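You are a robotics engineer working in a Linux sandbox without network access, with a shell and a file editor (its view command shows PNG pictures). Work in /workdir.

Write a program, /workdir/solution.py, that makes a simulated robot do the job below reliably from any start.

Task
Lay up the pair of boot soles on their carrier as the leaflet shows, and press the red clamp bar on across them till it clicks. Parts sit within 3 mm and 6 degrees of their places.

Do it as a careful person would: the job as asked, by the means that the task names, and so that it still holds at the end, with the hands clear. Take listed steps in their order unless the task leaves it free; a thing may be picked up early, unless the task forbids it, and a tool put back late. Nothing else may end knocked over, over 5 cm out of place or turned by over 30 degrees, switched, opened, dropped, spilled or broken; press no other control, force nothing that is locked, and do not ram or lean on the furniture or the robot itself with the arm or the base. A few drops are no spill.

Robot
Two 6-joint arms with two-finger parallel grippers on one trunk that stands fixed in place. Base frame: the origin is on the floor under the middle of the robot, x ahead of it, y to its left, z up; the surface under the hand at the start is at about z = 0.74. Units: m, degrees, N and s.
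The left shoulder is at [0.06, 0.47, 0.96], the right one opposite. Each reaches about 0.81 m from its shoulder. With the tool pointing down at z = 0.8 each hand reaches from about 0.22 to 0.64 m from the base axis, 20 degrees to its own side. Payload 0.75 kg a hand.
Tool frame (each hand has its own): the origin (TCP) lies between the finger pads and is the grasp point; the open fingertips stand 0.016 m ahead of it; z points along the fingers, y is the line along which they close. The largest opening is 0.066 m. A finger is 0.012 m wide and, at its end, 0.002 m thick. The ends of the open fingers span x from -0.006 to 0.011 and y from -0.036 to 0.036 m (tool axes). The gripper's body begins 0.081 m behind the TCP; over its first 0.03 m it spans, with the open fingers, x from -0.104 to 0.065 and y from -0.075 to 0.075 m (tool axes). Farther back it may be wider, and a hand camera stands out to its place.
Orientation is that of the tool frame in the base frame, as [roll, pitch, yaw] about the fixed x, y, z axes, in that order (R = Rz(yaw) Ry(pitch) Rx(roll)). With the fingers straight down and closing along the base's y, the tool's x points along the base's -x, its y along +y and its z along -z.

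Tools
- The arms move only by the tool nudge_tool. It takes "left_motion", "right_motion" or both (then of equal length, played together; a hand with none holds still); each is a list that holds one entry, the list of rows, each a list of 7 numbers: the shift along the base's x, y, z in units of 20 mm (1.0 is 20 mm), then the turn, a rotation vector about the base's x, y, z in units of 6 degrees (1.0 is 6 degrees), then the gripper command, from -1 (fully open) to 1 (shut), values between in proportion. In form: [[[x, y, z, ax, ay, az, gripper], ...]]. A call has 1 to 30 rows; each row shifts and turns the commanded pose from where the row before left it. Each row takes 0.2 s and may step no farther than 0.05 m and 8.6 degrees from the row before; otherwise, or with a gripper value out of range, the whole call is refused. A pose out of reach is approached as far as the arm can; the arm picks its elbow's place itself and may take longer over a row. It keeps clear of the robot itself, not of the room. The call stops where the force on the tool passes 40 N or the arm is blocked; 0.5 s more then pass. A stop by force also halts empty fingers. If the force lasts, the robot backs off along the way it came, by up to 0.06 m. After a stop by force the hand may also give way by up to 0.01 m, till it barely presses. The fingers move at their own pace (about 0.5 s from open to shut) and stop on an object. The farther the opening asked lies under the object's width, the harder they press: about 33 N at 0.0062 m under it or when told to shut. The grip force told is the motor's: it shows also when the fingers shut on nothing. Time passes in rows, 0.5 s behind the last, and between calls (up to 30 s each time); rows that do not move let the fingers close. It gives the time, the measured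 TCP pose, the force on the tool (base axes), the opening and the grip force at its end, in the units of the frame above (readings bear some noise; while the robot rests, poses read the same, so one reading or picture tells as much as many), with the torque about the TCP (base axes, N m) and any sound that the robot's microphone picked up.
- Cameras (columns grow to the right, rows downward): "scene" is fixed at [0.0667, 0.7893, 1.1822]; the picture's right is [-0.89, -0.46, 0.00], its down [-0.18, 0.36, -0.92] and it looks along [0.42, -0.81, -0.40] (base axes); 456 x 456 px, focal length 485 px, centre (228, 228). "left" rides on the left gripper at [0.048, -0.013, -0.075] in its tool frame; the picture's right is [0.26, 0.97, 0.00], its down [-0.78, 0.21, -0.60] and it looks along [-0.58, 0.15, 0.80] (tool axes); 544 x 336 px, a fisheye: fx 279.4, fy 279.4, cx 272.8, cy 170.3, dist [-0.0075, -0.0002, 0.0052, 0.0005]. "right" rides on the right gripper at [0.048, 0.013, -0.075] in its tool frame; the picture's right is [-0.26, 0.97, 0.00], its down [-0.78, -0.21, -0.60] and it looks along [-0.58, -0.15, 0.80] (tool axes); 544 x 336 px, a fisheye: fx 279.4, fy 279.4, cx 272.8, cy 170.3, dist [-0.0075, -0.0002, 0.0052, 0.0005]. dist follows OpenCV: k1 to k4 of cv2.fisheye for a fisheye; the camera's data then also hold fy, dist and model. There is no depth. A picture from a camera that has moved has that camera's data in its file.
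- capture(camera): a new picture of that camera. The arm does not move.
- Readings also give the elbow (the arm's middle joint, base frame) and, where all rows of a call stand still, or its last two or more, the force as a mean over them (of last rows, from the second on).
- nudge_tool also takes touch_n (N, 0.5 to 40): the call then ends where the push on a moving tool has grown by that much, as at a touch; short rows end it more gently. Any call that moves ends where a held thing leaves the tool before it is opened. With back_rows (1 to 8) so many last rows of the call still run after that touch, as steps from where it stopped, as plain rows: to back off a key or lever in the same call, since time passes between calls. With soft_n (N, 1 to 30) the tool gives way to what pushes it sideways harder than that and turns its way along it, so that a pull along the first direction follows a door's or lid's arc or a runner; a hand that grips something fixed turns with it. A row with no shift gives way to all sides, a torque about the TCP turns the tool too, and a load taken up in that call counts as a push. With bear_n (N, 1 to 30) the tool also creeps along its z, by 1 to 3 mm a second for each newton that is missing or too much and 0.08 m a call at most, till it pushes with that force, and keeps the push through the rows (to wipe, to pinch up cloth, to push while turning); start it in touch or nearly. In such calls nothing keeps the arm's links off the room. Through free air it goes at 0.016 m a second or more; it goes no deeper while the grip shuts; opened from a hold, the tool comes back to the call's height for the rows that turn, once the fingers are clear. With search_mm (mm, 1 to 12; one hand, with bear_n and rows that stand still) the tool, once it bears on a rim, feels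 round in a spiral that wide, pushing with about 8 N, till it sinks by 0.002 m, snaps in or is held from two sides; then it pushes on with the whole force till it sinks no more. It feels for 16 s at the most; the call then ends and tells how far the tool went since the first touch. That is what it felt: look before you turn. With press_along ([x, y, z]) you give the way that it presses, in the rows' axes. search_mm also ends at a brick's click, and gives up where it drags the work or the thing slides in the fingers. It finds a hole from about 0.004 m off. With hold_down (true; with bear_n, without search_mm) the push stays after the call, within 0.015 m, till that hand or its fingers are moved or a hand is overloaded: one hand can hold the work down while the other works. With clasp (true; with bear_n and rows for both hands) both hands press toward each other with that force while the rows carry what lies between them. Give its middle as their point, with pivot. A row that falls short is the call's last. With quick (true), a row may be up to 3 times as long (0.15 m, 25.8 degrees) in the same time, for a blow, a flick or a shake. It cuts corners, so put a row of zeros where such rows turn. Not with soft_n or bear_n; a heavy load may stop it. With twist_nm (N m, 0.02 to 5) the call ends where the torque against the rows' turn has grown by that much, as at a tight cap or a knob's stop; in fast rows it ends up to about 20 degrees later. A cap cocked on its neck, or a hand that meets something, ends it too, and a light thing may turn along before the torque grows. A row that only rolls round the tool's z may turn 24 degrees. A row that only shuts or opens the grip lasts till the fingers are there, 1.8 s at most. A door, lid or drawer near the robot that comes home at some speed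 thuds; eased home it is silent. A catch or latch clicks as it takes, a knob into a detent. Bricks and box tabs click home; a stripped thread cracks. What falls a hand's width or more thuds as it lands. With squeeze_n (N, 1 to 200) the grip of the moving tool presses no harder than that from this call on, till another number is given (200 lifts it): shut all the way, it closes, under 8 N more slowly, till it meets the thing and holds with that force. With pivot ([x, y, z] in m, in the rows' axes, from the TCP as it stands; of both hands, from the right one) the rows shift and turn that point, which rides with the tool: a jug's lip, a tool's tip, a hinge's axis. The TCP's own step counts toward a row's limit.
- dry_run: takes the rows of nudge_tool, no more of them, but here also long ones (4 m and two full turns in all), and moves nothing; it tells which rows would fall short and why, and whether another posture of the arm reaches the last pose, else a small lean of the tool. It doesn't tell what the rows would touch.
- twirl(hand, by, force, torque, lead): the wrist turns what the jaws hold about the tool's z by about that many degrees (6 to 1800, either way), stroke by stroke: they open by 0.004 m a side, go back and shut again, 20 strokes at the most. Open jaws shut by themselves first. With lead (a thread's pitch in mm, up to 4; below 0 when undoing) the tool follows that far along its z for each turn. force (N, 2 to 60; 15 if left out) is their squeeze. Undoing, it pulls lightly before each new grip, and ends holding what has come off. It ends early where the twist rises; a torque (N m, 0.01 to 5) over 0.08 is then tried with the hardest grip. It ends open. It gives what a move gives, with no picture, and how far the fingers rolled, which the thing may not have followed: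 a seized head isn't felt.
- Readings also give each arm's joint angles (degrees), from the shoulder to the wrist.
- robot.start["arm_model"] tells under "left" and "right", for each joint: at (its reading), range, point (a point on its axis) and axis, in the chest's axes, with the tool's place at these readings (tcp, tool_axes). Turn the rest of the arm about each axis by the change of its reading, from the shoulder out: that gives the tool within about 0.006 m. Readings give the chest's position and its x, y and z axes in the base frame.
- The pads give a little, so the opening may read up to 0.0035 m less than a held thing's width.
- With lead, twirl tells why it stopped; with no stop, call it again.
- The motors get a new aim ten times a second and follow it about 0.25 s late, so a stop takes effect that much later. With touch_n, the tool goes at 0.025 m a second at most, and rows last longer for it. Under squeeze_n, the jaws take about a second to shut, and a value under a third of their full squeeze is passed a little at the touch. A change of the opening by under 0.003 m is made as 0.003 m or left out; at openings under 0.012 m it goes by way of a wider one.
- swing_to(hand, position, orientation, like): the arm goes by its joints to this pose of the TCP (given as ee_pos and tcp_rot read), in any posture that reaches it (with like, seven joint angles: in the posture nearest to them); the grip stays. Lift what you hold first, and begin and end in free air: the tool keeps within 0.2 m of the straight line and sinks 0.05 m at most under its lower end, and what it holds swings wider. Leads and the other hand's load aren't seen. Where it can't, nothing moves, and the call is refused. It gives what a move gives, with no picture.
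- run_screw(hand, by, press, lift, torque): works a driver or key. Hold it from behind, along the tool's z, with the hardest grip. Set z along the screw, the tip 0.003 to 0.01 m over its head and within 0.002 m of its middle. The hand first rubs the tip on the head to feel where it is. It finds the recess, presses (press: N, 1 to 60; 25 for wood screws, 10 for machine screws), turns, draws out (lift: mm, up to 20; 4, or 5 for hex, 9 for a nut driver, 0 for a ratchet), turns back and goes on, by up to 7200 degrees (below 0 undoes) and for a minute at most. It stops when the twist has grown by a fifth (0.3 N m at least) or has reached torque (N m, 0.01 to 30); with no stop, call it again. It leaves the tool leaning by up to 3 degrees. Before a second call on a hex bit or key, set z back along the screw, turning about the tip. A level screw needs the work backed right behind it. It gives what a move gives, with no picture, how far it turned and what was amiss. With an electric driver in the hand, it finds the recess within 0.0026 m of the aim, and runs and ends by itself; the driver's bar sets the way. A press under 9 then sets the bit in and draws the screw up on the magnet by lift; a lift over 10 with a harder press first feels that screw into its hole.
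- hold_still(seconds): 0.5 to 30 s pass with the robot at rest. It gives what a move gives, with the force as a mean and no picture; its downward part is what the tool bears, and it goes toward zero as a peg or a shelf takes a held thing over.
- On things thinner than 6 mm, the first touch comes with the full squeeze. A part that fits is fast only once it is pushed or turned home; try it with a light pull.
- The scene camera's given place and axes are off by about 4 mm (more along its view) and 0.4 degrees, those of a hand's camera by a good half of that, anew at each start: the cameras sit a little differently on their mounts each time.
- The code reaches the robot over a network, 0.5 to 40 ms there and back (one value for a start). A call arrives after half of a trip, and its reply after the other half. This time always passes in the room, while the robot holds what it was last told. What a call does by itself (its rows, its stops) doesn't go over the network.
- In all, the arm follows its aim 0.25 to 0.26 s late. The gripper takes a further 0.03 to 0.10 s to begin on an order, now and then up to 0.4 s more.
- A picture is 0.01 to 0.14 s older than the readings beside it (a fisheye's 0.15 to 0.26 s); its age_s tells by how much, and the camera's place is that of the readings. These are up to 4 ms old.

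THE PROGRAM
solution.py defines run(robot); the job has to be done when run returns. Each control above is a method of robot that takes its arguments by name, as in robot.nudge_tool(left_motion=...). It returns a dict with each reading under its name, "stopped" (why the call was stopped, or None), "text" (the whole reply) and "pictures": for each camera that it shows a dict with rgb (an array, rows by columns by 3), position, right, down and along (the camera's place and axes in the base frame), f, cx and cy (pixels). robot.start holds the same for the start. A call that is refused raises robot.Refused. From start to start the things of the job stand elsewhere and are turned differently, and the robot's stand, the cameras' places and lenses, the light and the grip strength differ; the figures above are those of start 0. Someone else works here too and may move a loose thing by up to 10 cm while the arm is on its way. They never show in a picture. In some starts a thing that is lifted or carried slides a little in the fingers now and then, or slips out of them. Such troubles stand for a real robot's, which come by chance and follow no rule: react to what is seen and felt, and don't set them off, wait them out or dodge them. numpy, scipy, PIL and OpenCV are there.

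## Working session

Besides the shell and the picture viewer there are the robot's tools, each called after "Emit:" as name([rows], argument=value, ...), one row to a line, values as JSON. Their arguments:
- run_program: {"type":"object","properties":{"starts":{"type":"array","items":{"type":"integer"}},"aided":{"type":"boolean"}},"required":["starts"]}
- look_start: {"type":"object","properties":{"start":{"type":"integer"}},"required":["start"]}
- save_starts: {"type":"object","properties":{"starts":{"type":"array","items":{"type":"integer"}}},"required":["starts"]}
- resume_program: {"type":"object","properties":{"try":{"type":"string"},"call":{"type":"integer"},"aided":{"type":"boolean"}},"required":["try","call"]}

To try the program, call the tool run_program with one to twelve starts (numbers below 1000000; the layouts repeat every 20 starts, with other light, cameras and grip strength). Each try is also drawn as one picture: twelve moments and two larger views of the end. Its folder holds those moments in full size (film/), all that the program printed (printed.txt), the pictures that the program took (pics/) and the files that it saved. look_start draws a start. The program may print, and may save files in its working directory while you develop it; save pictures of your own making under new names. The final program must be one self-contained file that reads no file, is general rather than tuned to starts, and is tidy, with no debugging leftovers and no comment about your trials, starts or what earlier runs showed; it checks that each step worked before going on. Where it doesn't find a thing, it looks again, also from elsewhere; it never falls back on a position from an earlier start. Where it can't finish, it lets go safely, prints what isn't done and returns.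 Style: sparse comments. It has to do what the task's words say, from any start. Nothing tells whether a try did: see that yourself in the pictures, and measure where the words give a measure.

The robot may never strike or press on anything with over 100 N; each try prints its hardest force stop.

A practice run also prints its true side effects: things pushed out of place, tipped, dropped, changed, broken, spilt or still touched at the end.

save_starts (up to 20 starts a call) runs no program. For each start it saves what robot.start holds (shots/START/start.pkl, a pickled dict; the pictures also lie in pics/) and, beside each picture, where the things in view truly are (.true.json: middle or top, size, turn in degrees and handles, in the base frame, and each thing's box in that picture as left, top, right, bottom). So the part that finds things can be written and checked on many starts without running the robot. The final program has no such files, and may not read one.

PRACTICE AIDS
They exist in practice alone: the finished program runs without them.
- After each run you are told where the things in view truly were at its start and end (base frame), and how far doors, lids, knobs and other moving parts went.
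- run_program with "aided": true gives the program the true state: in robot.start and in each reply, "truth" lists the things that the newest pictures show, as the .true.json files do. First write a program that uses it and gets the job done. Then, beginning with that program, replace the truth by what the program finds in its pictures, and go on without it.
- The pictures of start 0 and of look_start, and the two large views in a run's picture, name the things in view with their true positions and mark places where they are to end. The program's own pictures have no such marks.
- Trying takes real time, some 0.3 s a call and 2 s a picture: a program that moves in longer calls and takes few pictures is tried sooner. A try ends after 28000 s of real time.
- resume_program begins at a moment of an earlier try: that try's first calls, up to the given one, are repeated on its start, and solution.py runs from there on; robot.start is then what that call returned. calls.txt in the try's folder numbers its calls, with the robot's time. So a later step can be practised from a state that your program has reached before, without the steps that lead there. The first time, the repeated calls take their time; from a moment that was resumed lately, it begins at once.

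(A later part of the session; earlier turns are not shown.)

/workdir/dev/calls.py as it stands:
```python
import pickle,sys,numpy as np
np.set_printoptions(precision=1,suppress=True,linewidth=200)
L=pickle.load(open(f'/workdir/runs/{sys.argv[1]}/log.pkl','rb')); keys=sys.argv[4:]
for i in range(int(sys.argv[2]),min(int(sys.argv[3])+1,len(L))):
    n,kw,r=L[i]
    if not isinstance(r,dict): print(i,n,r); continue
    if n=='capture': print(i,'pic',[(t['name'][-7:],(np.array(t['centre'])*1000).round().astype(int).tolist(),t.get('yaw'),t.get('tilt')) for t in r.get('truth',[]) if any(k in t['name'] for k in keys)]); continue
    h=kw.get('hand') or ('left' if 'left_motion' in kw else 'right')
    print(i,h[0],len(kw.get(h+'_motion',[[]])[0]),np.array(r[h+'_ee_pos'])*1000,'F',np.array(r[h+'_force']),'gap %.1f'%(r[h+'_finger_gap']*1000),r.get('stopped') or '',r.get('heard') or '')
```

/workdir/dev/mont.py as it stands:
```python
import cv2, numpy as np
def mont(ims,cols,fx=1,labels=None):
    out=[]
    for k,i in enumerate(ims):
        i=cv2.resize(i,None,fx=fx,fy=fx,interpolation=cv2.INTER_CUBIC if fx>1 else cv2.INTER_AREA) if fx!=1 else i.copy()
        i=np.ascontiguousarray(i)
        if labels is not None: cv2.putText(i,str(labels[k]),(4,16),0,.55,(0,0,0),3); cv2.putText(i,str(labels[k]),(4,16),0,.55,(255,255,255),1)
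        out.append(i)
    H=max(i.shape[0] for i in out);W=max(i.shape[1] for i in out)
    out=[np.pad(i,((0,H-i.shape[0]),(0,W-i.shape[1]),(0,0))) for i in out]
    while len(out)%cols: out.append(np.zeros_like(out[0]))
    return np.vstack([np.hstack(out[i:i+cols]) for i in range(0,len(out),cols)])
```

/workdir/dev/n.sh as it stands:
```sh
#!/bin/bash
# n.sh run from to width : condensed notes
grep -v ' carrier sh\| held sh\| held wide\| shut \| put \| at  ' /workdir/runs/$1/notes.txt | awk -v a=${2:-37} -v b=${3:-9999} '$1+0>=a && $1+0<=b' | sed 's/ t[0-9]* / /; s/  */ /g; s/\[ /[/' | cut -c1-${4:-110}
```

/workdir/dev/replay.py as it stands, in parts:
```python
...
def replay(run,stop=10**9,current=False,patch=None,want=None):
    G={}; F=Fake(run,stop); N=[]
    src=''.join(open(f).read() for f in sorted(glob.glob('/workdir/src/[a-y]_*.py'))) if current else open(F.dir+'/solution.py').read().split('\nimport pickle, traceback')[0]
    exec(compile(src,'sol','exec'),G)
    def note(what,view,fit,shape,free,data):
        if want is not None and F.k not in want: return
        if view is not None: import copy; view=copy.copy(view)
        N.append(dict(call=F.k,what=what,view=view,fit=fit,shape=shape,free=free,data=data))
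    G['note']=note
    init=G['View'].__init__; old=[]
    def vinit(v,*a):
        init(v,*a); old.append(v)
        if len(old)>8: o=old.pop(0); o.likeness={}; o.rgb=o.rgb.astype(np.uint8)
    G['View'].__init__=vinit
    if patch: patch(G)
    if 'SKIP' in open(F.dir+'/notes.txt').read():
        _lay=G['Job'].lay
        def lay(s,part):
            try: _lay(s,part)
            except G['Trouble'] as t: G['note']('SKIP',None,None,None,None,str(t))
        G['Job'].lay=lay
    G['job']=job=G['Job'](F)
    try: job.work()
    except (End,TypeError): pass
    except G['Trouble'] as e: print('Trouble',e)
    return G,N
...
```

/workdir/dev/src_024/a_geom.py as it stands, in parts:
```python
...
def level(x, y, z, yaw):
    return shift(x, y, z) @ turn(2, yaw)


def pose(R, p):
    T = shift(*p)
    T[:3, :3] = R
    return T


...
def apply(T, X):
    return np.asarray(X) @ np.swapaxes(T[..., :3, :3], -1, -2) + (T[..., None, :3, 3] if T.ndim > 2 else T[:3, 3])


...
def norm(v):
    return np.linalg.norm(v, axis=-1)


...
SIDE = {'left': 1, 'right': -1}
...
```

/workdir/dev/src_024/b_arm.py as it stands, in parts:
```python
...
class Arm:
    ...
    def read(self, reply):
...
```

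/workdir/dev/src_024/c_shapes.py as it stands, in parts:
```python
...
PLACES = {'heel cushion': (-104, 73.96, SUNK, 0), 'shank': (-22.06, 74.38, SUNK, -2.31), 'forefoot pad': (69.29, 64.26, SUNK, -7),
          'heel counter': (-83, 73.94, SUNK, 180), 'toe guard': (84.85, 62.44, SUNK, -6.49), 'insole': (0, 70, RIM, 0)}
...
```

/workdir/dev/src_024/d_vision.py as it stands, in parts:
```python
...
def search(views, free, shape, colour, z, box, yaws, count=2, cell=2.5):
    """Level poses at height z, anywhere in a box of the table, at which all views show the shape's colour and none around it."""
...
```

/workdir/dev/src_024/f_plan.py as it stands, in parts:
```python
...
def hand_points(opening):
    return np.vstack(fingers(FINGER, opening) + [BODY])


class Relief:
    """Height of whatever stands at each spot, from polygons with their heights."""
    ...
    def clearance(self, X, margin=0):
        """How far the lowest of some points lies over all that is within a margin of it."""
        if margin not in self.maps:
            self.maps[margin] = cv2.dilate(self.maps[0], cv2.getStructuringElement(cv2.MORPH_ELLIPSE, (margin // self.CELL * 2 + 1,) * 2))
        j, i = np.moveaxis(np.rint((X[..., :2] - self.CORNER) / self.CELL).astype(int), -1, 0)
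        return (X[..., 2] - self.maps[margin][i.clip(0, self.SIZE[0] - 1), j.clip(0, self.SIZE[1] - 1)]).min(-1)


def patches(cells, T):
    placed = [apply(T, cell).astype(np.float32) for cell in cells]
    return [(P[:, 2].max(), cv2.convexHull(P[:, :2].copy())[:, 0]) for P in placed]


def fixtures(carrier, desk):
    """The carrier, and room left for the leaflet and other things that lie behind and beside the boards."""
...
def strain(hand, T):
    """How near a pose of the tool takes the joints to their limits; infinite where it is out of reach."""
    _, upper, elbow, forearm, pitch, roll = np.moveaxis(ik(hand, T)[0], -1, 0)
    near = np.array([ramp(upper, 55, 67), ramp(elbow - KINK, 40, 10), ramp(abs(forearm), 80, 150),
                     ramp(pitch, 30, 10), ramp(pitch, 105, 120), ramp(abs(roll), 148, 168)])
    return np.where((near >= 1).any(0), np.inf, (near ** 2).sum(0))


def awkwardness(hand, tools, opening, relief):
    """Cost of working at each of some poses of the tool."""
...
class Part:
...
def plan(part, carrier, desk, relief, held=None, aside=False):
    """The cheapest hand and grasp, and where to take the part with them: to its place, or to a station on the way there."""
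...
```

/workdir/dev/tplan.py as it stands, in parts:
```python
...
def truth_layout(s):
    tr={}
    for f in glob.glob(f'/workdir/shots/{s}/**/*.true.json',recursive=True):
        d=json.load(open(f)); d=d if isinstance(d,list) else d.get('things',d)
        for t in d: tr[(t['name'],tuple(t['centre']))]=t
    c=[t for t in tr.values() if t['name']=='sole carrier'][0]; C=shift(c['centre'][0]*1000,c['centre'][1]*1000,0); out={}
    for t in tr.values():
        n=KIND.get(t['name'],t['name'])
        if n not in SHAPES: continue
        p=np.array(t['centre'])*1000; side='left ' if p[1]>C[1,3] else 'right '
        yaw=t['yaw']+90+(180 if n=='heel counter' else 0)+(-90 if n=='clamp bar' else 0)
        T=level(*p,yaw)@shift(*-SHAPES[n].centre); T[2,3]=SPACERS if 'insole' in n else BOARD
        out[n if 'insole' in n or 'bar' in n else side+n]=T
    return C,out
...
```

```bash
cd /workdir; grep -n "clamp bar" runs/024_start79/notes.txt | head -5 | cut -c1-150; cat dev/tplan.py; cat > dev/t1.py <<'E'
import glob,numpy as np
exec(''.join(open(f).read() for f in sorted(glob.glob('/workdir/src/[a-y]_*.py'))))
car=level(473,-37,0,4); desk=level(488,-50,0,0)
parts=[Part(k,s) for k in PLACES for s in (1,-1)]
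bar=Part('clamp bar',0); bar.pose=level(418,-542,740,176)
rel=Relief(fixtures(car,desk)+[p for part in parts for p in patches(part.shape.cells,car@part.place)],740)
for h in SIDE:
    t=bar.pose@bar.grasps
    print(h,strain(h,t).min(),awkwardness(h,t,bar.opening,rel).min(), rel.clearance(apply(t,hand_points(bar.opening)),2).max())
print(plan(bar,car,desk,rel)[0])
E
python3 dev/t1.py; ls runs/024_start79/pics | tail -5
```

```text
32:36 t107 clamp bar sh0.86 n228 [ 1.93 -6.13 -3.4   0.74  0.96  0.34  0.86  1.21]
33:36 t107 clamp bar sh0.79 n229 [-6.59 -3.56 -3.79  0.61  0.7   0.53  0.79  0.93]
442:511 t1137 plan  clamp bar right 0.8 -5
443:514 t1149 clamp bar sh0.83 n131 [-8.39  2.7   9.69  0.18  0.91 -0.65  0.83  2.09]
444:514 t1149 plan  clamp bar right 0.3 15
exec(open('/workdir/dev/lib.py').read())
def truth_layout(s):
    tr={}
    for f in glob.glob(f'/workdir/shots/{s}/**/*.true.json',recursive=True):
        d=json.load(open(f)); d=d if isinstance(d,list) else d.get('things',d)
        for t in d: tr[(t['name'],tuple(t['centre']))]=t
    c=[t for t in tr.values() if t['name']=='sole carrier'][0]; C=shift(c['centre'][0]*1000,c['centre'][1]*1000,0); out={}
    for t in tr.values():
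        n=KIND.get(t['name'],t['name'])
        if n not in SHAPES: continue
        p=np.array(t['centre'])*1000; side='left ' if p[1]>C[1,3] else 'right '
        yaw=t['yaw']+90+(180 if n=='heel counter' else 0)+(-90 if n=='clamp bar' else 0)
        T=level(*p,yaw)@shift(*-SHAPES[n].centre); T[2,3]=SPACERS if 'insole' in n else BOARD
        out[n if 'insole' in n or 'bar' in n else side+n]=T
    return C,out
def lean(g): return np.degrees(np.arctan2(g[2,0],-g[2,2]))
if __name__=='__main__':
  parts=[Part(k,s) for k in PLACES for s in (1,-1)]+[Part('clamp bar',0)]
  print([len(p.grasps) for p in parts],len(hand_points(20)))
  for a in sys.argv[1:]:
    s,pull=map(int,(a+':0').split(':')[:2]); D,tr=truth_layout(s); C=shift(-pull)@D; o=[]; t=time.time()
    for p in parts: p.pose=tr.get(p.name)
    BL=[x for p in parts[10:12] if p.pose is not None for x in spacers(p)]
    for p in parts:
        if p.pose is None: o.append('?'); p.pose=C@p.place; continue
        R=Relief(fixtures(C,D)+BL+[x for q in parts if q is not p and q.pose is not None for x in patches(q.shape.cells,q.pose)],BOARD); w=''
        for k in range(4):
            c,h,g,goal,final=plan(p,C,D,R)
            if k==0: w='%.1f'%c
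            if not np.isfinite(c): break
            w+='%s%.0f'%(h[0],lean(g)); p.pose=goal
            if final: break
        o.append(w); p.pose=C@p.place
    print(s,C[:2,3].astype(int),' '.join(o),'%.0fs'%(time.time()-t),flush=True)
left inf inf -23.876679555158717
right 0.0 inf -23.876679555158717
inf
683_right.png
685_right.json
685_right.png
687_right.json
687_right.png
```

```bash
cd /workdir; cat > dev/t2.py <<'E'
import glob,re,numpy as np,collections
D=collections.defaultdict(list)
for run in sorted(glob.glob('runs/02[24]_*')):
    L=open(run+'/notes.txt').read().split('\n')
    for i,l in enumerate(L):
        m=re.match(r'(\d+) t\d+ plan\s+(.*) (left|right) (\S+) (\S+)',l)
        if not m: continue
        for l2 in L[i+1:i+4]:
            if ' plan ' in l2: break
            if m[2]+' sh' in l2:
                v=np.array(re.search(r'\[(.*)\]',l2)[1].split(),float); k=m[2].replace('left ','').replace('right ','')
                D[k].append(v)
                if abs(v[2])>3.5 or v[7]>3.5 or v[6]<.6: print(run[5:],l2[:130])
                break
for k,v in D.items():
    v=np.array(v); print(k,len(v),'dz mean %.1f sd %.1f'%(v[:,2].mean(),v[:,2].std()),'worth',np.percentile(v[:,6],[5,25,50]).round(2))
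E
python3 dev/t2.py | sed 's/  */ /g'
```

```text
022_start61 233 t492 right forefoot pad sh0.07 n96 [ 4.03 -5.51 0.19 -0. 0. 2.09 0. 0.29]
022_start61 322 t678 left toe guard sh0.89 n170 [ 1.17 1.76 1.76 0.62 -0.85 -0.07 0.89 7.41]
022_start61 364 t787 right toe guard sh0.72 n147 [ 1.37 1.68 -0.88 0.76 0.98 0.73 0.72 15.94]
022_start61 471 t1010 right insole sh0.43 n92 [ 2.09 6.03 -1.64 -1.1 -0.28 1.32 0.43 1.48]
022_start62 90 t228 right heel cushion sh0.25 n60 [-1.07 -3.7 1.81 -0.03 0.04 -0. 0. 0.15]
022_start62 214 t487 left heel counter sh0.83 n158 [-0.25 -1.14 -1.78 -0.36 -0.63 0.57 0.83 11.45]
022_start62 290 t634 right toe guard sh0.82 n179 [ 0.41 2.3 1.32 -0.18 -0.51 -0.08 0.82 6.25]
022_start64 135 t331 right shank sh0.84 n89 [-0.31 0.24 -0.69 0.06 0.34 0.42 0.84 10.26]
022_start64 201 t475 left heel counter sh0.93 n145 [-1.01 1.61 2.08 -0.23 -0.58 -0.16 0.93 9.16]
022_start64 272 t615 right toe guard sh0.80 n178 [-0.06 0.64 0.67 -0.33 -0.45 -0.17 0.8 7.61]
022_start64 407 t890 right insole sh0.93 n121 [ 1.36 -2.93 -3.8 1.56 -0.02 -0.02 0.93 2.03]
022_start66 111 t280 right shank sh0.90 n82 [ 2.44 0.62 -4.35 0.22 0.05 0.05 0.9 0.49]
022_start66 211 t471 right forefoot pad sh0.39 n96 [ 1.03 -8.99 -0.52 -0.02 0.01 -1.26 0.39 0.02]
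022_start66 411 t911 left insole sh0.90 n128 [-1.1 0.04 -3.51 -0.67 -0.21 0.14 0.9 1.58]
022_start66 430 t957 left insole sh0.92 n114 [-0.63 1.05 -3.88 0.1 -0.49 -0.24 0.92 0.27]
022_start66 508 t1120 clamp bar sh0.94 n151 [ 1.4 0.09 -3.51 0.03 0.07 -0.01 0.94 0.61]
022_start69 39 t125 left heel cushion sh0.00 n60 [ 0. 0. 0. -0. 0. 0. 0. 0.13]
022_start69 185 t430 left heel counter sh0.86 n185 [ 0.63 -0.75 -0.8 0.05 0.4 -0.12 0.86 9.15]
022_start70 206 t463 right heel counter sh0.89 n146 [ 0.35 0.59 -2.07 -0.2 0.01 -0.09 0.89 9.66]
022_start70 226 t507 left toe guard sh0.82 n176 [ 1.8 -1.05 3.59 -0.61 0.37 -0.29 0.82 1.3 ]
022_start70 367 t810 left insole sh0.93 n106 [-1.38 0.58 -6.4 -0.27 -0.43 0.42 0.93 0.2 ]
022_start70 425 t936 clamp bar sh0.93 n140 [ 1.69 -3.47 -5.5 -0.2 -0.64 -0.2 0.93 0.72]
022_start71 265 t580 right toe guard sh0.88 n155 [ 0.74 -0.52 -2.81 1.5 1.27 -0.38 0.88 6.39]
022_start71 344 t764 left insole sh0.93 n120 [ 0.26 -1.49 -3.71 -0.06 -0.18 0.09 0.93 0.35]
022_start71 381 t840 right insole sh0.57 n111 [-0.05 5.8 -1.86 -0.18 -0.49 1.17 0.57 0.51]
022_start72 143 t342 right forefoot pad sh0.09 n96 [-1.09 -2.82 1.37 0.02 0.02 -4.9 0. 0.48]
022_start72 177 t426 left heel counter sh0.88 n181 [-0.43 -0.04 -2.2 2.24 -3.25 0.77 0.88 20.55]
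022_start72 239 t552 right toe guard sh0.76 n142 [ 1.29 -0.8 -0.13 0.05 0.24 0.48 0.76 6.79]
022_start73 405 t917 clamp bar sh0.94 n127 [ 1.48 -1.44 -4.46 -0.17 -0.44 0.08 0.94 0.42]
022_start75 50 t150 left heel cushion sh0.00 n60 [-0. 0. 0. 0. 0. 0. 0. 0.]
022_start75 308 t671 right toe guard sh0.83 n152 [-0.05 -0.82 1.51 1.46 0.01 -0.43 0.83 5.21]
022_start76 82 t216 left shank sh0.04 n110 [-5.15 1.47 0.1 -0. 0. 1.85 0. 0.25]
022_start76 269 t630 right toe guard sh0.79 n178 [-0.08 -1.23 -2.51 -1.63 1.95 -0.41 0.79 6.12]
022_start76 369 t848 right insole sh0.92 n109 [-0.71 0.7 -3.84 1.79 -0.05 -0.22 0.92 1.91]
022_start78 175 t414 right forefoot pad sh0.09 n96 [ 7.75 6.96 -0.55 0.05 -0.02 -0.51 0.06 0.05]
022_start78 267 t572 right heel counter sh0.81 n140 [ 1.89 -1.46 -0.84 -0.34 -0.52 1.1 0.81 10.05]
022_start78 411 t921 right heel cushion sh0.84 n121 [-0.71 -1. 9.32 -0.15 -0.07 0.01 0.84 0.17]
024_start60 102 t245 right heel cushion sh0.02 n60 [ 3.16 -6.61 0.12 0. -0. -0.03 0. 0. ]
024_start65 173 t411 right forefoot pad sh0.33 n96 [ 8.26 -5.54 -7.32 -0.09 0.01 -3.63 0.33 0.09]
024_start65 195 t471 right forefoot pad sh0.12 n96 [ 8.35 7.25 0.33 -0.02 0.01 3.75 0.12 0.02]
024_start65 363 t799 right heel counter sh0.86 n185 [-0.55 -2.78 -2. 0.01 0.07 -1.35 0.86 9.52]
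024_start65 452 t962 right toe guard sh0.76 n154 [ 1.41 -3.22 0.59 1. -0. 1.75 0.76 18.03]
024_start65 608 t1304 clamp bar sh0.92 n132 [-0.95 -4.71 -5.53 -0.21 -0.66 -0.98 0.92 0.71]
024_start65 636 t1367 clamp bar sh0.89 n66 [-1.03 -1.54 1.71 -0.03 -0.14 0.05 0.89 6.08]
024_start67 103 t251 left shank sh0.10 n110 [-2.25 -4.87 -1.92 0. 0. 1.26 0. 0.28]
024_start67 300 t656 right toe guard sh0.86 n169 [-0.34 -0.28 -3.32 0.53 -0.27 0.02 0.86 6.91]
024_start67 429 t940 right insole sh0.57 n105 [1.68 7.27 1.17 0.65 0.2 1.13 0.57 0.7 ]
024_start68 397 t852 left insole sh0.93 n119 [-0.5 0.39 -3.68 -0.16 -0.09 -0.13 0.93 0.3 ]
024_start77 392 t836 left toe guard sh0.12 n182 [ 4.36 -7.05 2.64 -0.01 0.06 4.24 0.03 0.58]
024_start77 617 t1332 right insole sh0.68 n103 [-0.45 -0.42 -4.47 1.48 0.35 0.19 0.68 1.2 ]
024_start79 210 t487 right forefoot pad sh0.10 n96 [ 2.09 -5.52 -3.02 -0.01 0.03 0.81 0. 0.27]
024_start79 378 t819 right toe guard sh0.85 n171 [ 3.15 -0.27 -1.32 -0.74 0.08 -0.46 0.85 5.41]
024_start79 475 t1055 right insole sh0.92 n106 [-0.31 0.27 -3.53 1.42 -0.11 -0.22 0.92 2.03]
024_start79 514 t1149 clamp bar sh0.83 n131 [-8.39 2.7 9.69 0.18 0.91 -0.65 0.83 2.09]
024_start79 528 t1179 clamp bar sh0.20 n132 [-10.14 -8.55 -2.56 -0.07 0.15 1.94 0.2 0.16]
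024_start81 294 t642 right forefoot pad sh0.86 n96 [ 0.91 0.5 1.52 -0.65 0.63 -0.37 0.86 9.57]
024_start81 510 t1046 left toe guard sh0.87 n171 [ 2.87 2.03 1.1 0.44 -1.42 0.05 0.87 7.59]
024_start81 619 t1269 right toe guard sh0.67 n159 [ 4.66 4.33 -4.34 0.06 2.47 4.46 0.67 15.11]
024_start81 839 t1730 right insole sh0.56 n89 [ 1.94 5.67 -1.5 -0.47 -0.27 1.41 0.56 1.07]
024_start81 851 t1754 right insole sh0.87 n68 [-2.73 -9.57 -5.11 1.11 0.15 -2.39 0.87 1.12]
024_start81 893 t1851 clamp bar sh0.94 n137 [ 1.19 3.99 4.84 -0.04 -0.68 0.61 0.94 0.6 ]
024_start84 242 t520 left forefoot pad sh0.02 n96 [ 2.23 1.37 0.11 0. -0. -0.45 0. 0. ]
024_start84 317 t683 left heel counter sh0.89 n143 [ 1.74 -1.06 -0.21 0.28 -0.29 -0.2 0.89 9.12]
024_start84 426 t886 right toe guard sh0.75 n182 [ 2.37 0.57 0.34 -2.47 0.49 -0.12 0.75 7.01]
024_start86 180 t411 left shank sh0.89 n110 [-1.5 0.98 4.49 0.08 -0.22 -0.4 0.89 0.8 ]
024_start86 809 t1692 left toe guard sh0.85 n166 [-5.38 -0.24 5.07 0.02 0.5 -1.29 0.85 0.95]
024_start86 1133 t2476 left insole sh0.23 n121 [-7.3 9.65 -0.72 -0.23 0.04 -3.47 0.23 1.23]
024_start86 1146 t2510 left insole sh0.88 n65 [-0.97 0.05 0.76 0.41 -0.34 -0.38 0.88 13.42]
024_start98 445 t886 right heel counter sh0.85 n141 [ 2.04 -1.56 -0.17 -0.5 -0.45 1.04 0.85 10.32]
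heel cushion 58 dz mean -0.2 sd 1.7 worth [0. 0.77 0.79]
shank 54 dz mean 0.2 sd 1.4 worth [0.83 0.87 0.88]
forefoot pad 69 dz mean 0.3 sd 1.6 worth [0.02 0.85 0.88]
heel counter 53 dz mean -0.4 sd 1.1 worth [0.77 0.84 0.86]
toe guard 72 dz mean 0.0 sd 1.8 worth [0.72 0.77 0.81]
insole 88 dz mean -1.4 sd 1.5 worth [0.6 0.9 0.92]
clamp bar 36 dz mean -0.1 sd 2.7 worth [0.85 0.91 0.92]
```

```bash
cd /workdir; dev/n.sh 024_start67 424 452 130; python3 dev/calls.py 024_start67 427 440 insole | cut -c1-170; time timeout 550 python3 dev/replay.py 024_start67 429:insole
```

```text
425 plan right insole right 0.7 0
429 right insole sh0.57 n105 [1.68 7.27 1.17 0.65 0.2 1.13 0.57 0.7 ]
437 dry [-0.81 0.08 0.85 -0.01]
439 poke [-0.24 -0.35 0.04 0.49 1.07 1.33 -1.2 ]
446 right insole sh0.90 n165 [0.58 -0.26 1.31 -1.58 -0.48 -0.08 0.9 1.65]
446 inspect [0.58 -0.26 1.31 -1.58 -0.48 -0.08 0.9 ]
427 l 2 [ 357.6  425.1 1001.9] F [-0.3  1.3  0.9] gap 66.0  
428 r 30 [397.8 -22.5 846.2] F [2.9 2.2 0.4] gap 66.0  
429 pic [(' insole', [446, 65, 784], -91.0, 0), (' insole', [409, -41, 787], -180.0, 2)]
430 r 2 [397.8 -22.6 846. ] F [2.6 3.7 0.1] gap 66.0  
431 r 12 [399.6 -15.4 803.4] F [2.2 3.5 0. ] gap 66.0  
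432 r 2 [399.5 -15.4 804. ] F [ 2.4  1.4 -0.1] gap 56.8  
433 r 8 [398.8 -14.9 826.5] F [ 2.4  3.8 -1.5] gap 56.8  
434 pic [(' insole', [446, 65, 784], -91.0, 0), (' insole', [409, -41, 810], -180.0, 2)]
435 r 27 [414.6 -77.4 847.7] F [ 0.  -0.8 -0.5] gap 56.8  
436 pic [(' insole', [446, 65, 784], -91.0, 0), (' insole', [442, -68, 833], -91.0, 0)]
437 r 12 [415.1 -75.4 804.1] F [0.1 1.3 0.4] gap 56.8  
438 r 8 [415.3 -76.2 800.1] F [ 0.   0.3 -1.2] gap 56.8  
439 pic [(' insole', [446, 65, 784], -91.0, 0), (' insole', [443, -66, 785], -91.0, 0)]
440 r 1 [415.4 -76.1 800.1] F [ 2.7  1.6 -0.6] gap 56.8  
diverged at 41 nudge_tool captureTraceback (most recent call last):
  File "/workdir/dev/replay.py", line 57, in <module>
    ims.append(draw(G,c[-1]))
                      ~^^^^
IndexError: list index out of range

real	0m12.015s
user	0m10.973s
sys	0m0.704s
```

```bash
cd /workdir; sed -i 's/if len(old)>8: o=old.pop(0); o.likeness={}; o.rgb=o.rgb.astype(np.uint8)/if len(old)>14: o=old.pop(0); o.likeness={}/' dev/replay.py; cat dev/st.py; time timeout 570 python3 dev/replay.py 024_start67 429:insole 434:held
```

```text
"""replay; cache the notes with views and the truth"""
exec(open('/workdir/dev/replay.py').read().split("if __name__")[0])
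import os
def cached(rn):
    f=f'/tmp/cache_{rn}.pkl'
    if os.path.exists(f): return pickle.load(open(f,'rb'))
    out=[]; log=pickle.load(open(f'/workdir/runs/{rn}/log.pkl','rb')); views={}
    def patch(G):
        old=G['note']
        def note(what,view,fit,shape,free,data):
            job=G['job']; k=job.robot.k; h=job.hold
            out.append(dict(call=k,what=what,data=data if what!='TROUBLE' else str(data),T=fit and fit.T,share=fit and fit.share,truth=log[k][2].get('truth',[]),C=job.cal.carrier(),
                part=h and h.part.name,pose=h and h.part.pose,grasp=h and h.grasp,hand=view.hand if view else h and h.hand,viewT=view and view.T,tool=view and job.cal.tool(view.hand,view.q)))
        G['note']=note
        pic=G['Job'].picture
        def picture(s,hand):
            v=pic(s,hand); views[s.robot.k]=v; return v
        G['Job'].picture=picture
    replay(rn,patch=patch)
    V={k:{a:(b.astype(np.uint8) if a=='rgb' else {} if a=='likeness' else b) for a,b in v.__dict__.items()} for k,v in views.items()}
    pickle.dump((out,V),open(f,'wb')); return out,V
def current():
    G={}; exec(''.join(open(f).read() for f in sorted(glob.glob('/workdir/src/[a-y]_*.py'))),G); G['note']=lambda *a:None; G.pop('run'); return G
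def mkview(d):
    v=View.__new__(View); v.__dict__=dict(d,rgb=d['rgb'].astype(np.float32),likeness={}); return v
if __name__=='__main__':
    for rn in sys.argv[1:]: cached(rn)
real	0m48.744s
user	0m42.899s
sys	0m4.535s
```

View /workdir/v/a.png

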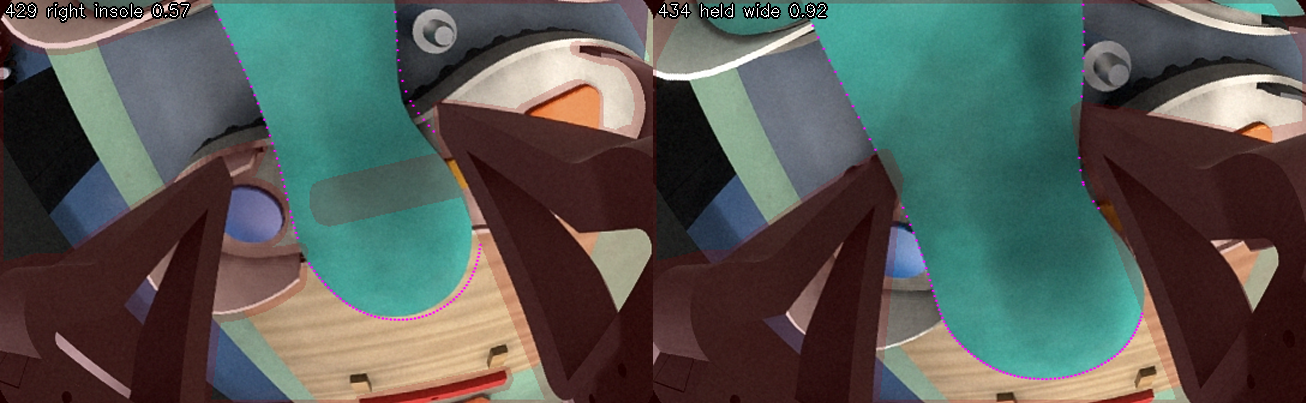

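```bash
cd /workdir; cat > dev/t3.py <<'E'
import pickle,numpy as np,glob,sys
for run in sorted(glob.glob('runs/'+sys.argv[1])):
    L=pickle.load(open(run+'/log.pkl','rb')); seen={}
    N=open(run+'/notes.txt').read().split('\n')
    first={}
    out=[]
    last={}
    for i,(n,kw,r) in enumerate(L):
        if not isinstance(r,dict): continue
        for t in r.get('truth',[]) or []:
            p=np.array(t['centre'])*1000
            if p[2]>775 and 'carrier' not in t['name']: continue
            k=(t['name'],p[1]>L[0][2]['truth'][0]['centre'][1]*0 + [x for x in L[0][2]['truth'] if 'carrier' in x['name']][0]['centre'][1]*1000 if 'carrier' not in t['name'] else 0)
            if k in last and np.linalg.norm(p[:2]-last[k][0][:2])>20 and k not in seen and not ('carrier' in k[0] and 36<i<46): out.append((i,k[0],(p-last[k][0]).round().astype(int).tolist(),(t.get('yaw') or 0)-(last[k][1] or 0))); seen[k]=1
            last[k]=(p,t.get('yaw'))
    print(run[5:],out[:3])
E
python3 dev/t3.py '02[24]*' | cut -c1-200
```

```text
022_start61 [(153, 'nylon shank', [-14, 126, 2], 148.0), (231, 'forefoot pad', [-79, -10, 0], 352.0), (332, 'toe guard', [-213, 22, 2], -324.0)]
022_start62 [(89, 'heel cushion', [69, 13, 0], -1.0)]
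022_start64 [(119, 'nylon shank', [-12, 82, 7], 83.0), (315, 'toe guard', [-244, 2, 3], -232.0)]
022_start66 [(351, 'toe guard', [-212, -8, 3], -268.0), (498, 'clamp bar', [-44, 167, 17], 118.0)]
022_start69 [(38, 'heel cushion', [-55, 51, 0], 9.0), (275, 'toe guard', [-207, 54, 2], -78.0)]
022_start70 [(262, 'toe guard', [-194, 16, 1], -219.0)]
022_start71 [(275, 'toe guard', [-221, 25, 2], -63.0)]
022_start72 [(142, 'forefoot pad', [-76, 40, 0], 5.0), (246, 'toe guard', [-242, -19, 9], -198.0)]
022_start73 [(260, 'toe guard', [-238, 53, 0], -102.0)]
022_start75 [(41, 'heel cushion', [3, 57, 0], 3.0), (188, 'forefoot pad', [-113, 6, 12], 60.0), (316, 'toe guard', [-230, 49, 4], -16.0)]
022_start76 [(81, 'nylon shank', [-70, -17, 0], 0.0), (239, 'toe guard', [-210, -38, 1], 173.0)]
022_start78 [(169, 'forefoot pad', [42, 12, 0], 3.0)]
024_start60 [(93, 'heel cushion', [-49, 12, 0], -6.0)]
024_start63 [(204, 'forefoot pad', [-45, -83, 10], 270.0)]
024_start65 [(189, 'forefoot pad', [28, 5, 0], 7.0)]
024_start67 [(102, 'nylon shank', [-41, 35, 0], 7.0), (310, 'toe guard', [-243, 39, 7], -104.0)]
024_start68 []
024_start74 [(228, 'forefoot pad', [-114, -7, 8], -59.0), (365, 'toe guard', [-219, -20, 5], -28.0)]
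024_start77 [(390, 'toe guard', [-10, 64, 0], -1.0), (564, 'left insole', [-78, 106, -2], -30.0)]
024_start79 [(209, 'forefoot pad', [-81, 3, 0], -3.0), (386, 'toe guard', [-245, 46, 7], -54.0)]
024_start81 [(518, 'toe guard', [-214, 20, 9], -322.0)]
024_start84 [(230, 'forefoot pad', [11, 49, 0], 4.0)]
024_start86 [(10, 'sole carrier', [-28, -11, 0], 0.0), (418, 'forefoot pad', [-136, -93, -7], 57.0), (577, 'heel counter', [49, -27, 0], 102.0)]
024_start98 [(531, 'toe guard', [-225, -2, 5], -58.0), (713, 'clamp bar', [-34, 165, 16], -245.0)]
```

```bash
cd /workdir; dev/n.sh 024_start79 185 208 120;  python3 dev/calls.py 024_start79 194 206 carrier pad| cut -c1-170; dev/n.sh 024_start77 215 232 120;  python3 dev/calls.py 024_start77 222 231 carrier pad| cut -c1-170
```

```text
190 dry [-0.74 1.88 0.2 0.32]
192 dry [-1.01 0.38 -0.08 -0.21]
194 dry [-0.7 1.11 -1.49 0.06]
196 dry [-0.48 0.1 0.5 0.08]
198 poke [0.47 -0.82 -0.52 0.58 1.32 1.5 0.3 ]
206 left forefoot pad sh0.81 n172 [-0.01 0.24 0.1 -0.32 -0.66 -0.84 0.81 0.73]
206 inspect [-0.01 0.24 0.1 -0.32 -0.66 -0.84 0.81]
206 plan right forefoot pad right 0.5 25
194 l 8 [555.4  10.7 801.1] F [-1.9  2.  -0.4] gap 45.4  
195 l 7 [554.7  11.8 810. ] F [ 4.3 -4.2  0.1] gap 45.4  
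196 l 8 [555.5   9.8 803.1] F [-2.1  2.9  0.4] gap 45.4  
197 l 8 [556.1   8.5 794.4] F [ 1.8 -1.8  0.3] gap 45.4  
198 pic [('carrier', [488, -49, 769], -90.0, 0), ('oot pad', [557, 14, 778], -99.0, 2), ('oot pad', [533, -250, 754], -90.0, 0)]
199 l 1 [556.1   8.5 794.2] F [ 3.3 -4.5  2.8] gap 45.4  
200 l 2 [556.1   9.2 794.2] F [ 5.4 -5.6 -0.3] gap 51.8  
201 l 11 [547.5  19.5 795.3] F [  3.7  -2.6 -12.7] gap 52.3  
202 l 2 [547.5  19.5 795.4] F [  3.1  -3.4 -14.1] gap 52.3  
203 pic [('carrier', [480, -42, 769], -88.0, 0), ('oot pad', [547, 25, 777], -97.0, 1), ('oot pad', [533, -250, 754], -90.0, 0)]
204 l 30 [518.6  15.8 839. ] F [ 1.4 -0.9 -1.5] gap 66.0  
205 l 14 [500.   10.3 863. ] F [-2.2  2.6 -1.3] gap 66.0  
206 pic [('carrier', [473, -37, 769], -86.0, 0), ('oot pad', [539, 31, 777], -94.0, 0), ('oot pad', [533, -250, 754], -90.0, 0)]
216 dry [1.07 0.32 -0.53 -0.02]
218 dry [-0.8 -0.24 -1.52 0.16]
220 dry [0.06 1.06 -0.58 0.09]
222 dry [-1.36 0.14 -1.8 -0.22]
224 poke [-0.39 0.85 0.14 0.65 0.5 0.81 0.1 ]
231 left forefoot pad sh0.25 n171 [-1.25 1.56 -0.38 0.73 0.68 -4.67 0.25 0.99]
231 inspect [-1.25 1.56 -0.38 0.73 0.68 -4.67 0.25]
222 l 8 [627.8  14.7 801.4] F [ 2.7 -2.9 -0.5] gap 46.5  
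223 l 8 [629.1  15.1 793.8] F [ 0.2 -1.3  0.1] gap 46.3  
224 pic [('carrier', [557, -55, 769], -90.0, 0), ('oot pad', [626, 10, 778], -97.0, 0), ('oot pad', [651, -261, 754], -90.0, 0)]
225 l 1 [629.   14.6 793.4] F [ 3.1 -2.8 -1.7] gap 46.3  
226 l 2 [629.6  15.3 794.3] F [ 2.5 -2.7 -3.4] gap 50.7  
227 l 11 [623.4  21.4 795.8] F [  7.3  -6.8 -10.4] gap 51.7  
228 l 2 [623.3  21.6 795.8] F [  6.1  -5.5 -11. ] gap 51.7  
229 pic [('carrier', [551, -50, 769], -88.0, 0), ('oot pad', [619, 18, 778], -98.0, 2), ('oot pad', [651, -261, 754], -90.0, 0)]
230 l 20 [571.3  12.  862.2] F [ 5.4 -4.2  0.9] gap 66.0  
231 pic [('carrier', [544, -47, 769], -85.0, 0), ('oot pad', [608, 23, 777], -94.0, 0), ('oot pad', [651, -261, 754], -90.0, 0)]
```

```bash
cd /workdir; (for r in 024_start60 024_start63 024_start65 024_start67 024_start68 024_start74; do python3 dev/st.py $r; done > /tmp/st1.log 2>&1 &) ; (for r in 024_start77 024_start79 024_start81 024_start84 024_start98; do python3 dev/st.py $r; done > /tmp/st2.log 2>&1 &); df -h /tmp | tail -1; ls -la /tmp/cache_* | head -30; cat dev/pk.py
```

```text
/dev/vda        252G  6.8G   75G   9% /
-rw-r--r-- 1 agent agent  73549864 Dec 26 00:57 /tmp/cache_018_start0.pkl
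-rw-r--r-- 1 agent agent 129608756 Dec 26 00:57 /tmp/cache_018_start3.pkl
-rw-r--r-- 1 agent agent 104779044 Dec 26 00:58 /tmp/cache_018_start7.pkl
-rw-r--r-- 1 agent agent 129616771 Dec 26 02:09 /tmp/cache_019_start0.pkl
-rw-r--r-- 1 agent agent 242537074 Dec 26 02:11 /tmp/cache_019_start14.pkl
-rw-r--r-- 1 agent agent 195683874 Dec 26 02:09 /tmp/cache_019_start3.pkl
-rw-r--r-- 1 agent agent 144238825 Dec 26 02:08 /tmp/cache_019_start5.pkl
-rw-r--r-- 1 agent agent 124091950 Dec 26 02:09 /tmp/cache_019_start7.pkl
-rw-r--r-- 1 agent agent 203974612 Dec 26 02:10 /tmp/cache_019_start8.pkl
-rw-r--r-- 1 agent agent 265177260 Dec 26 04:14 /tmp/cache_020_start24.pkl
-rw-r--r-- 1 agent agent 185672289 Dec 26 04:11 /tmp/cache_020_start37.pkl
-rw-r--r-- 1 agent agent  82749931 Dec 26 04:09 /tmp/cache_021_start42.pkl
-rw-r--r-- 1 agent agent  66197979 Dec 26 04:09 /tmp/cache_021_start51.pkl
-rw-r--r-- 1 agent agent 103906647 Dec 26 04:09 /tmp/cache_021_start55.pkl
-rw-r--r-- 1 agent agent  93784779 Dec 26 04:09 /tmp/cache_021_start56.pkl
"""pokes against the truth, from the notes"""
import sys,glob,pickle,numpy as np
exec(open('/workdir/dev/fin.py').read().split('for a in')[0])
kind=sys.argv[1]; key=[k for k in NOM if kind in k][0]; rows=[]
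for a in sys.argv[2:]:
  for d in sorted(glob.glob('/workdir/runs/'+a)):
    L=pickle.load(open(d+'/log.pkl','rb')); cur=None; line=''
    for l in open(d+'/notes.txt'):
        w=l.split()
        if len(w)<3: continue
        if w[2]=='plan': cur=' '.join(w[3:-3]); lean=w[-3][0]+w[-1]
        if w[2]=='put': final=w[-1]=='True'; n=0
        if w[2]=='poke' and kind in cur and final:
            v=[float(x) for x in l[l.index('[')+1:l.index(']')].split()]; tr=L[int(w[0])][2]['truth']; n+=1
            C=[t for t in tr if t['name']=='sole carrier']
            if not C: continue
            C=C[0]; a_=np.radians(C['yaw']+90); R=np.array([[np.cos(a_),np.sin(a_)],[-np.sin(a_),np.cos(a_)]]); s=1 if 'left' in cur else -1 if 'right' in cur else 0
            x,y,z,yaw=NOM[key]
            es=[(np.r_[R@(np.array(t['centre'][:2])-C['centre'][:2])*1000-[x,y*s],t['centre'][2]*1000-z],t) for t in tr if key in t['name']]
            if not es: continue
            e,t=min(es,key=lambda e:np.linalg.norm(e[0]))
            rows.append((d[14:],int(w[0]),lean,n,v,e,t['tilt'],(t['yaw']-C['yaw']-yaw*(s or 1)+45)%90-45))
if __name__=='__main__':
  for z in sorted({round(r[5][2]) for r in rows}):
    print('true z',z,' '.join('%.1f'%((r[4][4]+r[4][5])/2) for r in rows if round(r[5][2])==z))
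```

```bash
cd /workdir; cat > dev/t4.py <<'E'
import pickle,numpy as np,glob,sys,re
for run in sorted(glob.glob('runs/'+sys.argv[1])):
    L=pickle.load(open(run+'/log.pkl','rb')); out=[]; cur=None; pokes={}
    for l in open(run+'/notes.txt'):
        w=l.split()
        if len(w)<3: continue
        if w[2]=='plan': cur=' '.join(w[3:-3])
        if w[2]=='poke': pokes[int(w[0])]=(cur,[float(x) for x in l[l.index('[')+1:l.index(']')].split()])
    for k,(cur,v) in pokes.items():
        if k+3>=len(L): continue
        n,kw,r=L[k+2]
        if n!='nudge_tool': continue
        h='left' if 'left_motion' in kw else 'right'; g=kw[h+'_motion'][0][-1][6]
        if g>0.99: continue
        want=33*(1-g); got=r[h+'_finger_gap']*1000; r2=L[k+3][2]
        rise=(r2[h+'_ee_pos'][2]-r[h+'_ee_pos'][2])*1000
        if got<want-2.5 or rise<38: out.append('%d %s want %.0f got %.0f rise %.0f z%.1f'%(k,cur[-8:],want,got,rise,v[4]))
    print(run[5:],out)
E
python3 dev/t4.py '02[124]*' | cut -c1-260 | grep -v '\[\]'
```

```text
022_start70 ['377 t insole want 66 got 62 rise 44 z2.7']
022_start72 ['364 t insole want 66 got 62 rise 44 z1.6']
024_start65 ['153 foot pad want 66 got 49 rise 43 z0.4', '220 foot pad want 66 got 52 rise 0 z2.9']
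024_start68 ['190 foot pad want 66 got 53 rise 32 z0.9']
024_start77 ['224 foot pad want 66 got 51 rise 1 z0.5', '586 t insole want 66 got 66 rise 37 z0.6']
024_start79 ['198 foot pad want 66 got 52 rise 1 z1.3']
024_start84 ['546 t insole want 66 got 62 rise 44 z2.7']
```

```bash
cd /workdir; sed -n '/def lower/,/def let_go/p' dev/src_022/h_lay.py | grep -v '#dbg'; for k in cushion shank pad counter guard; do echo == $k; python3 dev/pk.py $k '024*' | cut -c1-250; done
```

```text
    def lower(self, goal, final):
        """Set the held part down at a pose in the carrier's frame, trying anew while it lands on the brink of its seat.

        Tells whether it may be let go there."""
        hand, part = self.hold.hand, self.hold.part
        middle, aim, relief = shift(*part.shape.centre[:2]), np.zeros(3), self.relief(part)
        tool = lambda carrier, z: carrier @ goal @ middle @ level(*aim[:2], z, aim[2]) @ inv(middle) @ self.hold.grasp
        fingers_touch = -relief.clearance(apply(tool(self.cal.carrier(), 0), hand_points(part.opening)), 2)
        depth, sink = (part.depth, 2 * (part.width > 5)) if final and part.depth else (0, np.clip(fingers_touch, -0.5, 3))
        hover = max(depth + 10, 6 - relief.clearance(apply(self.cal.carrier() @ goal, part.shape.points), 6))
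        self.travel(hand, ik(hand, tool(self.cal.carrier(), hover))[0])
        for attempt in range(8):
            if attempt:
                self.line(hand, shift(z=max(depth + 10 - foot[:, 2].min(), 8)) @ self.tool(hand))
            view = self.look(hand)
            now = inv(view.carrier @ goal) @ part.pose
            if len(part.turns) > 2:
                goal = goal @ turn(2, heading(now))
            self.line(hand, tool(view.carrier, max(now[2, 3] - 3, depth + 5)), tool(view.carrier, sink))
            self.cal.loosen(0.5)
            before, view = view, self.look(hand)
            if final and before.lost and view.lost:
                raise Trouble('the carrier is not seen where it was')
            now = inv(view.carrier @ goal) @ part.pose
            miss = np.r_[(inv(middle) @ now @ middle)[:2, 3], heading(now)]
            foot, ways = apply(now, self.hold.shape.foot), circle(1, 24).T
            overhang = ((foot[:, :2] @ ways).max(0) - (part.shape.foot[:, :2] @ ways).max(0)).max()
            down = foot[:, 2].max() < depth - 1.2 and (part.width > 5 or foot[:, 2].mean() < 3.3) if depth else foot[:, 2].mean() < sink + 5
            if not final or down and overhang < part.play + 0.12 * attempt:
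                return True
            wish = 0.7 * circle(1, 5)[attempt % 5] * (attempt > 2) * bool(depth)
            aim += 0.7 * (np.r_[wish, 0] - miss.clip(-2, 2))
        return part.width > 5 or foot[:, 2].max() < 7.5

    def let_go(self, hand, opening):
== cushion
true z 0 1.1 -0.4 0.5
true z 1 0.7 0.9 1.1 -1.4 -1.7 -1.1 -0.5 0.2 0.2 1.4 -1.1 -1.0 -0.7 -0.5 1.7 -0.9 1.2
true z 2 2.3 1.5 2.2 2.5 1.4 2.9 2.1 2.1
true z 3 2.3 3.3 3.2 3.1 1.7 2.3 2.1
true z 4 4.8 3.1 3.7 4.2 3.8 3.4 3.3 4.8 4.2 3.6 3.7 3.7 3.6
true z 5 5.1 5.0 4.9 4.8 5.2 5.1 3.8 5.4 4.9
true z 6 4.1 5.7
true z 7 7.1 6.0
== shank
true z 0 0.2 2.4 1.9
true z 1 2.0 1.5 2.8 2.6 0.7 2.5 0.1 1.1 3.4 2.3 1.5 1.7 3.1 3.4
true z 2 2.5 2.1 2.6 2.1 3.6 2.7 1.4 2.7 3.5
true z 3 3.1 2.6 4.2 3.2 3.8
true z 4 4.0 4.5
true z 5 6.5 5.4 6.0 5.4 6.1 5.4
true z 6 7.3 7.8 6.2 6.5 6.9 7.0 6.3
== pad
true z 0 1.9 1.4 1.6
true z 1 0.8 0.6 2.4 0.7 3.4 1.4 1.9 0.9 0.8 0.7 1.4 0.9 2.5 3.2 2.9 1.2 0.5 1.9 -0.0
true z 2 2.9 2.8
true z 3 2.9 2.5 4.8 4.7 3.5 2.7
true z 4 3.8 4.6 4.2 5.2
true z 5 5.2 6.3 5.4 6.0 6.1
true z 6 4.4 6.3 7.0 6.3
true z 7 7.7 6.0 3.8 8.1 5.5 6.6
true z 8 7.3
== counter
true z 0 -0.3 0.6 0.7 0.4 1.1 -0.3 -2.6 -0.2
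true z 1 1.9 2.4 0.9 1.3 2.2 0.2 1.7
true z 2 2.4 -0.1 -1.8 1.0 -0.6 1.2 1.4 3.3
true z 3 2.1 2.3 1.6 2.9 2.4 2.0 3.2 2.6
true z 4 3.6 2.5
true z 5 4.1 2.2 4.7
true z 6 4.9 7.0 7.0 5.6 5.4 5.9 5.8 6.8 7.1 7.2 7.1 5.2 5.3 4.3 4.9 7.0 6.9 6.7 7.4 7.0 7.0 5.9 6.0 6.0 5.7 5.7 5.1 7.1 3.4 5.6 5.6 5.4 5.5 5.4 5.0 5.3
true z 7 7.4 7.3 3.3 7.4 3.4 6.4
true z 8 9.1 8.6 6.8 8.8 6.9 4.8 7.7
true z 9 4.8 4.9 5.4 8.7
true z 10 5.0 9.0 9.9 8.2 8.3 8.2 8.4 8.1 8.1 8.6 10.1 8.8 9.0
true z 11 6.9
== guard
true z 0 -2.3 2.6 -0.1 -2.6 -0.5
true z 1 2.1 -4.2 0.2 3.3 0.9 1.9 1.0 -0.8 -0.3 0.7 1.3 1.4
true z 2 1.2 -3.8 4.1 1.8 3.6
true z 3 3.0 1.5 -0.5 2.4 0.4 1.3 2.1 2.6 3.7 0.4 2.2 2.3
true z 4 4.3 5.1 -1.7 3.1 -0.0 2.5 3.9 3.1 2.3 4.6 1.4 1.5 4.6 2.4 2.5
true z 5 0.0 4.1 2.7
true z 6 4.1 5.2 4.3 0.2 4.5
true z 7 9.0 5.8 9.0
true z 8 8.3 7.3
true z 9 7.2 4.6 4.1 4.1 8.6 4.9 2.9
true z 10 10.6 9.8 10.0 9.0
true z 11 10.3
```

```bash
cd /workdir; cat dev/fin.py | head -12; cat /tmp/st1.log /tmp/st2.log; ls /tmp/cache_024*; rm -f /tmp/cache_018* /tmp/cache_019*; python3 - <<'E'
import pickle
L=pickle.load(open('/workdir/runs/024_start60/log.pkl','rb'))
for t in L[300][2].get('truth',[]) or L[301][2].get('truth',[]) or L[299][2].get('truth'): print(t)
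E
```

```text
"""last seen truth of each part against its place"""
import sys,glob,pickle,numpy as np
NOM={'heel cushion':(-104,74,777,0),'nylon shank':(-22,74.4,777,-2.3),'forefoot pad':(69.3,64.3,777,-7),'heel counter':(-118,74,798,0),'toe guard':(117,59,789,-6.5),'insole':(-1,65,784,0),'clamp bar':(0,0,794,90)}
for a in sys.argv[1:]:
  for d in sorted(glob.glob('/workdir/runs/'+a)):
    L=pickle.load(open(d+'/log.pkl','rb')); last={}; C=None
    for i,(n,kw,r) in enumerate(L):
        if not isinstance(r,dict) or n!='capture': continue
        tr=r.get('truth') or []
        car=[t for t in tr if t['name']=='sole carrier']
        if not car: continue
        C=car[0]; a_=np.radians(C['yaw']+90); R=np.array([[np.cos(a_),np.sin(a_)],[-np.sin(a_),np.cos(a_)]])
/tmp/cache_024_start60.pkl
{'name': 'sole carrier', 'centre': [0.489, -0.002, 0.769], 'size': [0.27, 0.33, 0.058], 'yaw': -90.0, 'tilt': 0, 'foot_top_z': [0.74, 0.798]}
{'name': 'heel counter', 'centre': [0.372, 0.073, 0.798], 'size': [0.078, 0.064, 0.052], 'yaw': -90.0, 'tilt': 0, 'foot_top_z': [0.772, 0.824]}
{'name': 'toe guard', 'centre': [0.613, 0.208, 0.766], 'size': [0.098, 0.06, 0.034], 'yaw': -90.0, 'tilt': 0, 'foot_top_z': [0.749, 0.783]}
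{'name': 'heel cushion', 'centre': [0.385, 0.073, 0.777], 'size': [0.038, 0.038, 0.01], 'yaw': -114.0, 'tilt': 0, 'foot_top_z': [0.772, 0.782]}
{'name': 'nylon shank', 'centre': [0.466, 0.072, 0.777], 'size': [0.018, 0.09, 0.01], 'yaw': -93.0, 'tilt': 0, 'foot_top_z': [0.772, 0.782]}
{'name': 'forefoot pad', 'centre': [0.558, 0.061, 0.777], 'size': [0.056, 0.052, 0.01], 'yaw': -97.0, 'tilt': 0, 'foot_top_z': [0.772, 0.782]}
{'name': 'left insole', 'centre': [0.48, -0.389, 0.763], 'size': [0.094, 0.281, 0.005], 'yaw': -87.0, 'tilt': 0, 'foot_top_z': [0.761, 0.766]}
{'name': 'heel counter', 'centre': [0.333, -0.231, 0.798], 'size': [0.078, 0.064, 0.052], 'yaw': -83.0, 'tilt': 3, 'foot_top_z': [0.769, 0.826]}
{'name': 'toe guard', 'centre': [0.617, -0.225, 0.766], 'size': [0.098, 0.06, 0.034], 'yaw': -69.0, 'tilt': 0, 'foot_top_z': [0.749, 0.783]}
{'name': 'heel cushion', 'centre': [0.385, -0.075, 0.777], 'size': [0.038, 0.038, 0.01], 'yaw': 74.0, 'tilt': 0, 'foot_top_z': [0.772, 0.782]}
{'name': 'nylon shank', 'centre': [0.467, -0.076, 0.777], 'size': [0.018, 0.09, 0.01], 'yaw': 92.0, 'tilt': 0, 'foot_top_z': [0.772, 0.782]}
{'name': 'forefoot pad', 'centre': [0.558, -0.066, 0.777], 'size': [0.056, 0.052, 0.01], 'yaw': -83.0, 'tilt': 0, 'foot_top_z': [0.772, 0.782]}
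{'name': 'right insole', 'centre': [0.487, 0.379, 0.763], 'size': [0.094, 0.281, 0.005], 'yaw': -90.0, 'tilt': 0, 'foot_top_z': [0.761, 0.766]}
{'name': 'clamp bar', 'centre': [0.485, -0.462, 0.756], 'size': [0.21, 0.024, 0.014], 'yaw': -177.0, 'tilt': 0, 'foot_top_z': [0.749, 0.763]}
{'name': 'sole parts board', 'centre': [0.477, -0.32, 0.75], 'size': [0.32, 0.33, 0.021], 'yaw': -87.0, 'tilt': 0, 'foot_top_z': [0.74, 0.761]}
{'name': 'sole parts board', 'centre': [0.488, 0.29, 0.75], 'size': [0.28, 0.33, 0.021], 'yaw': -90.0, 'tilt': 0, 'foot_top_z': [0.74, 0.761]}
```

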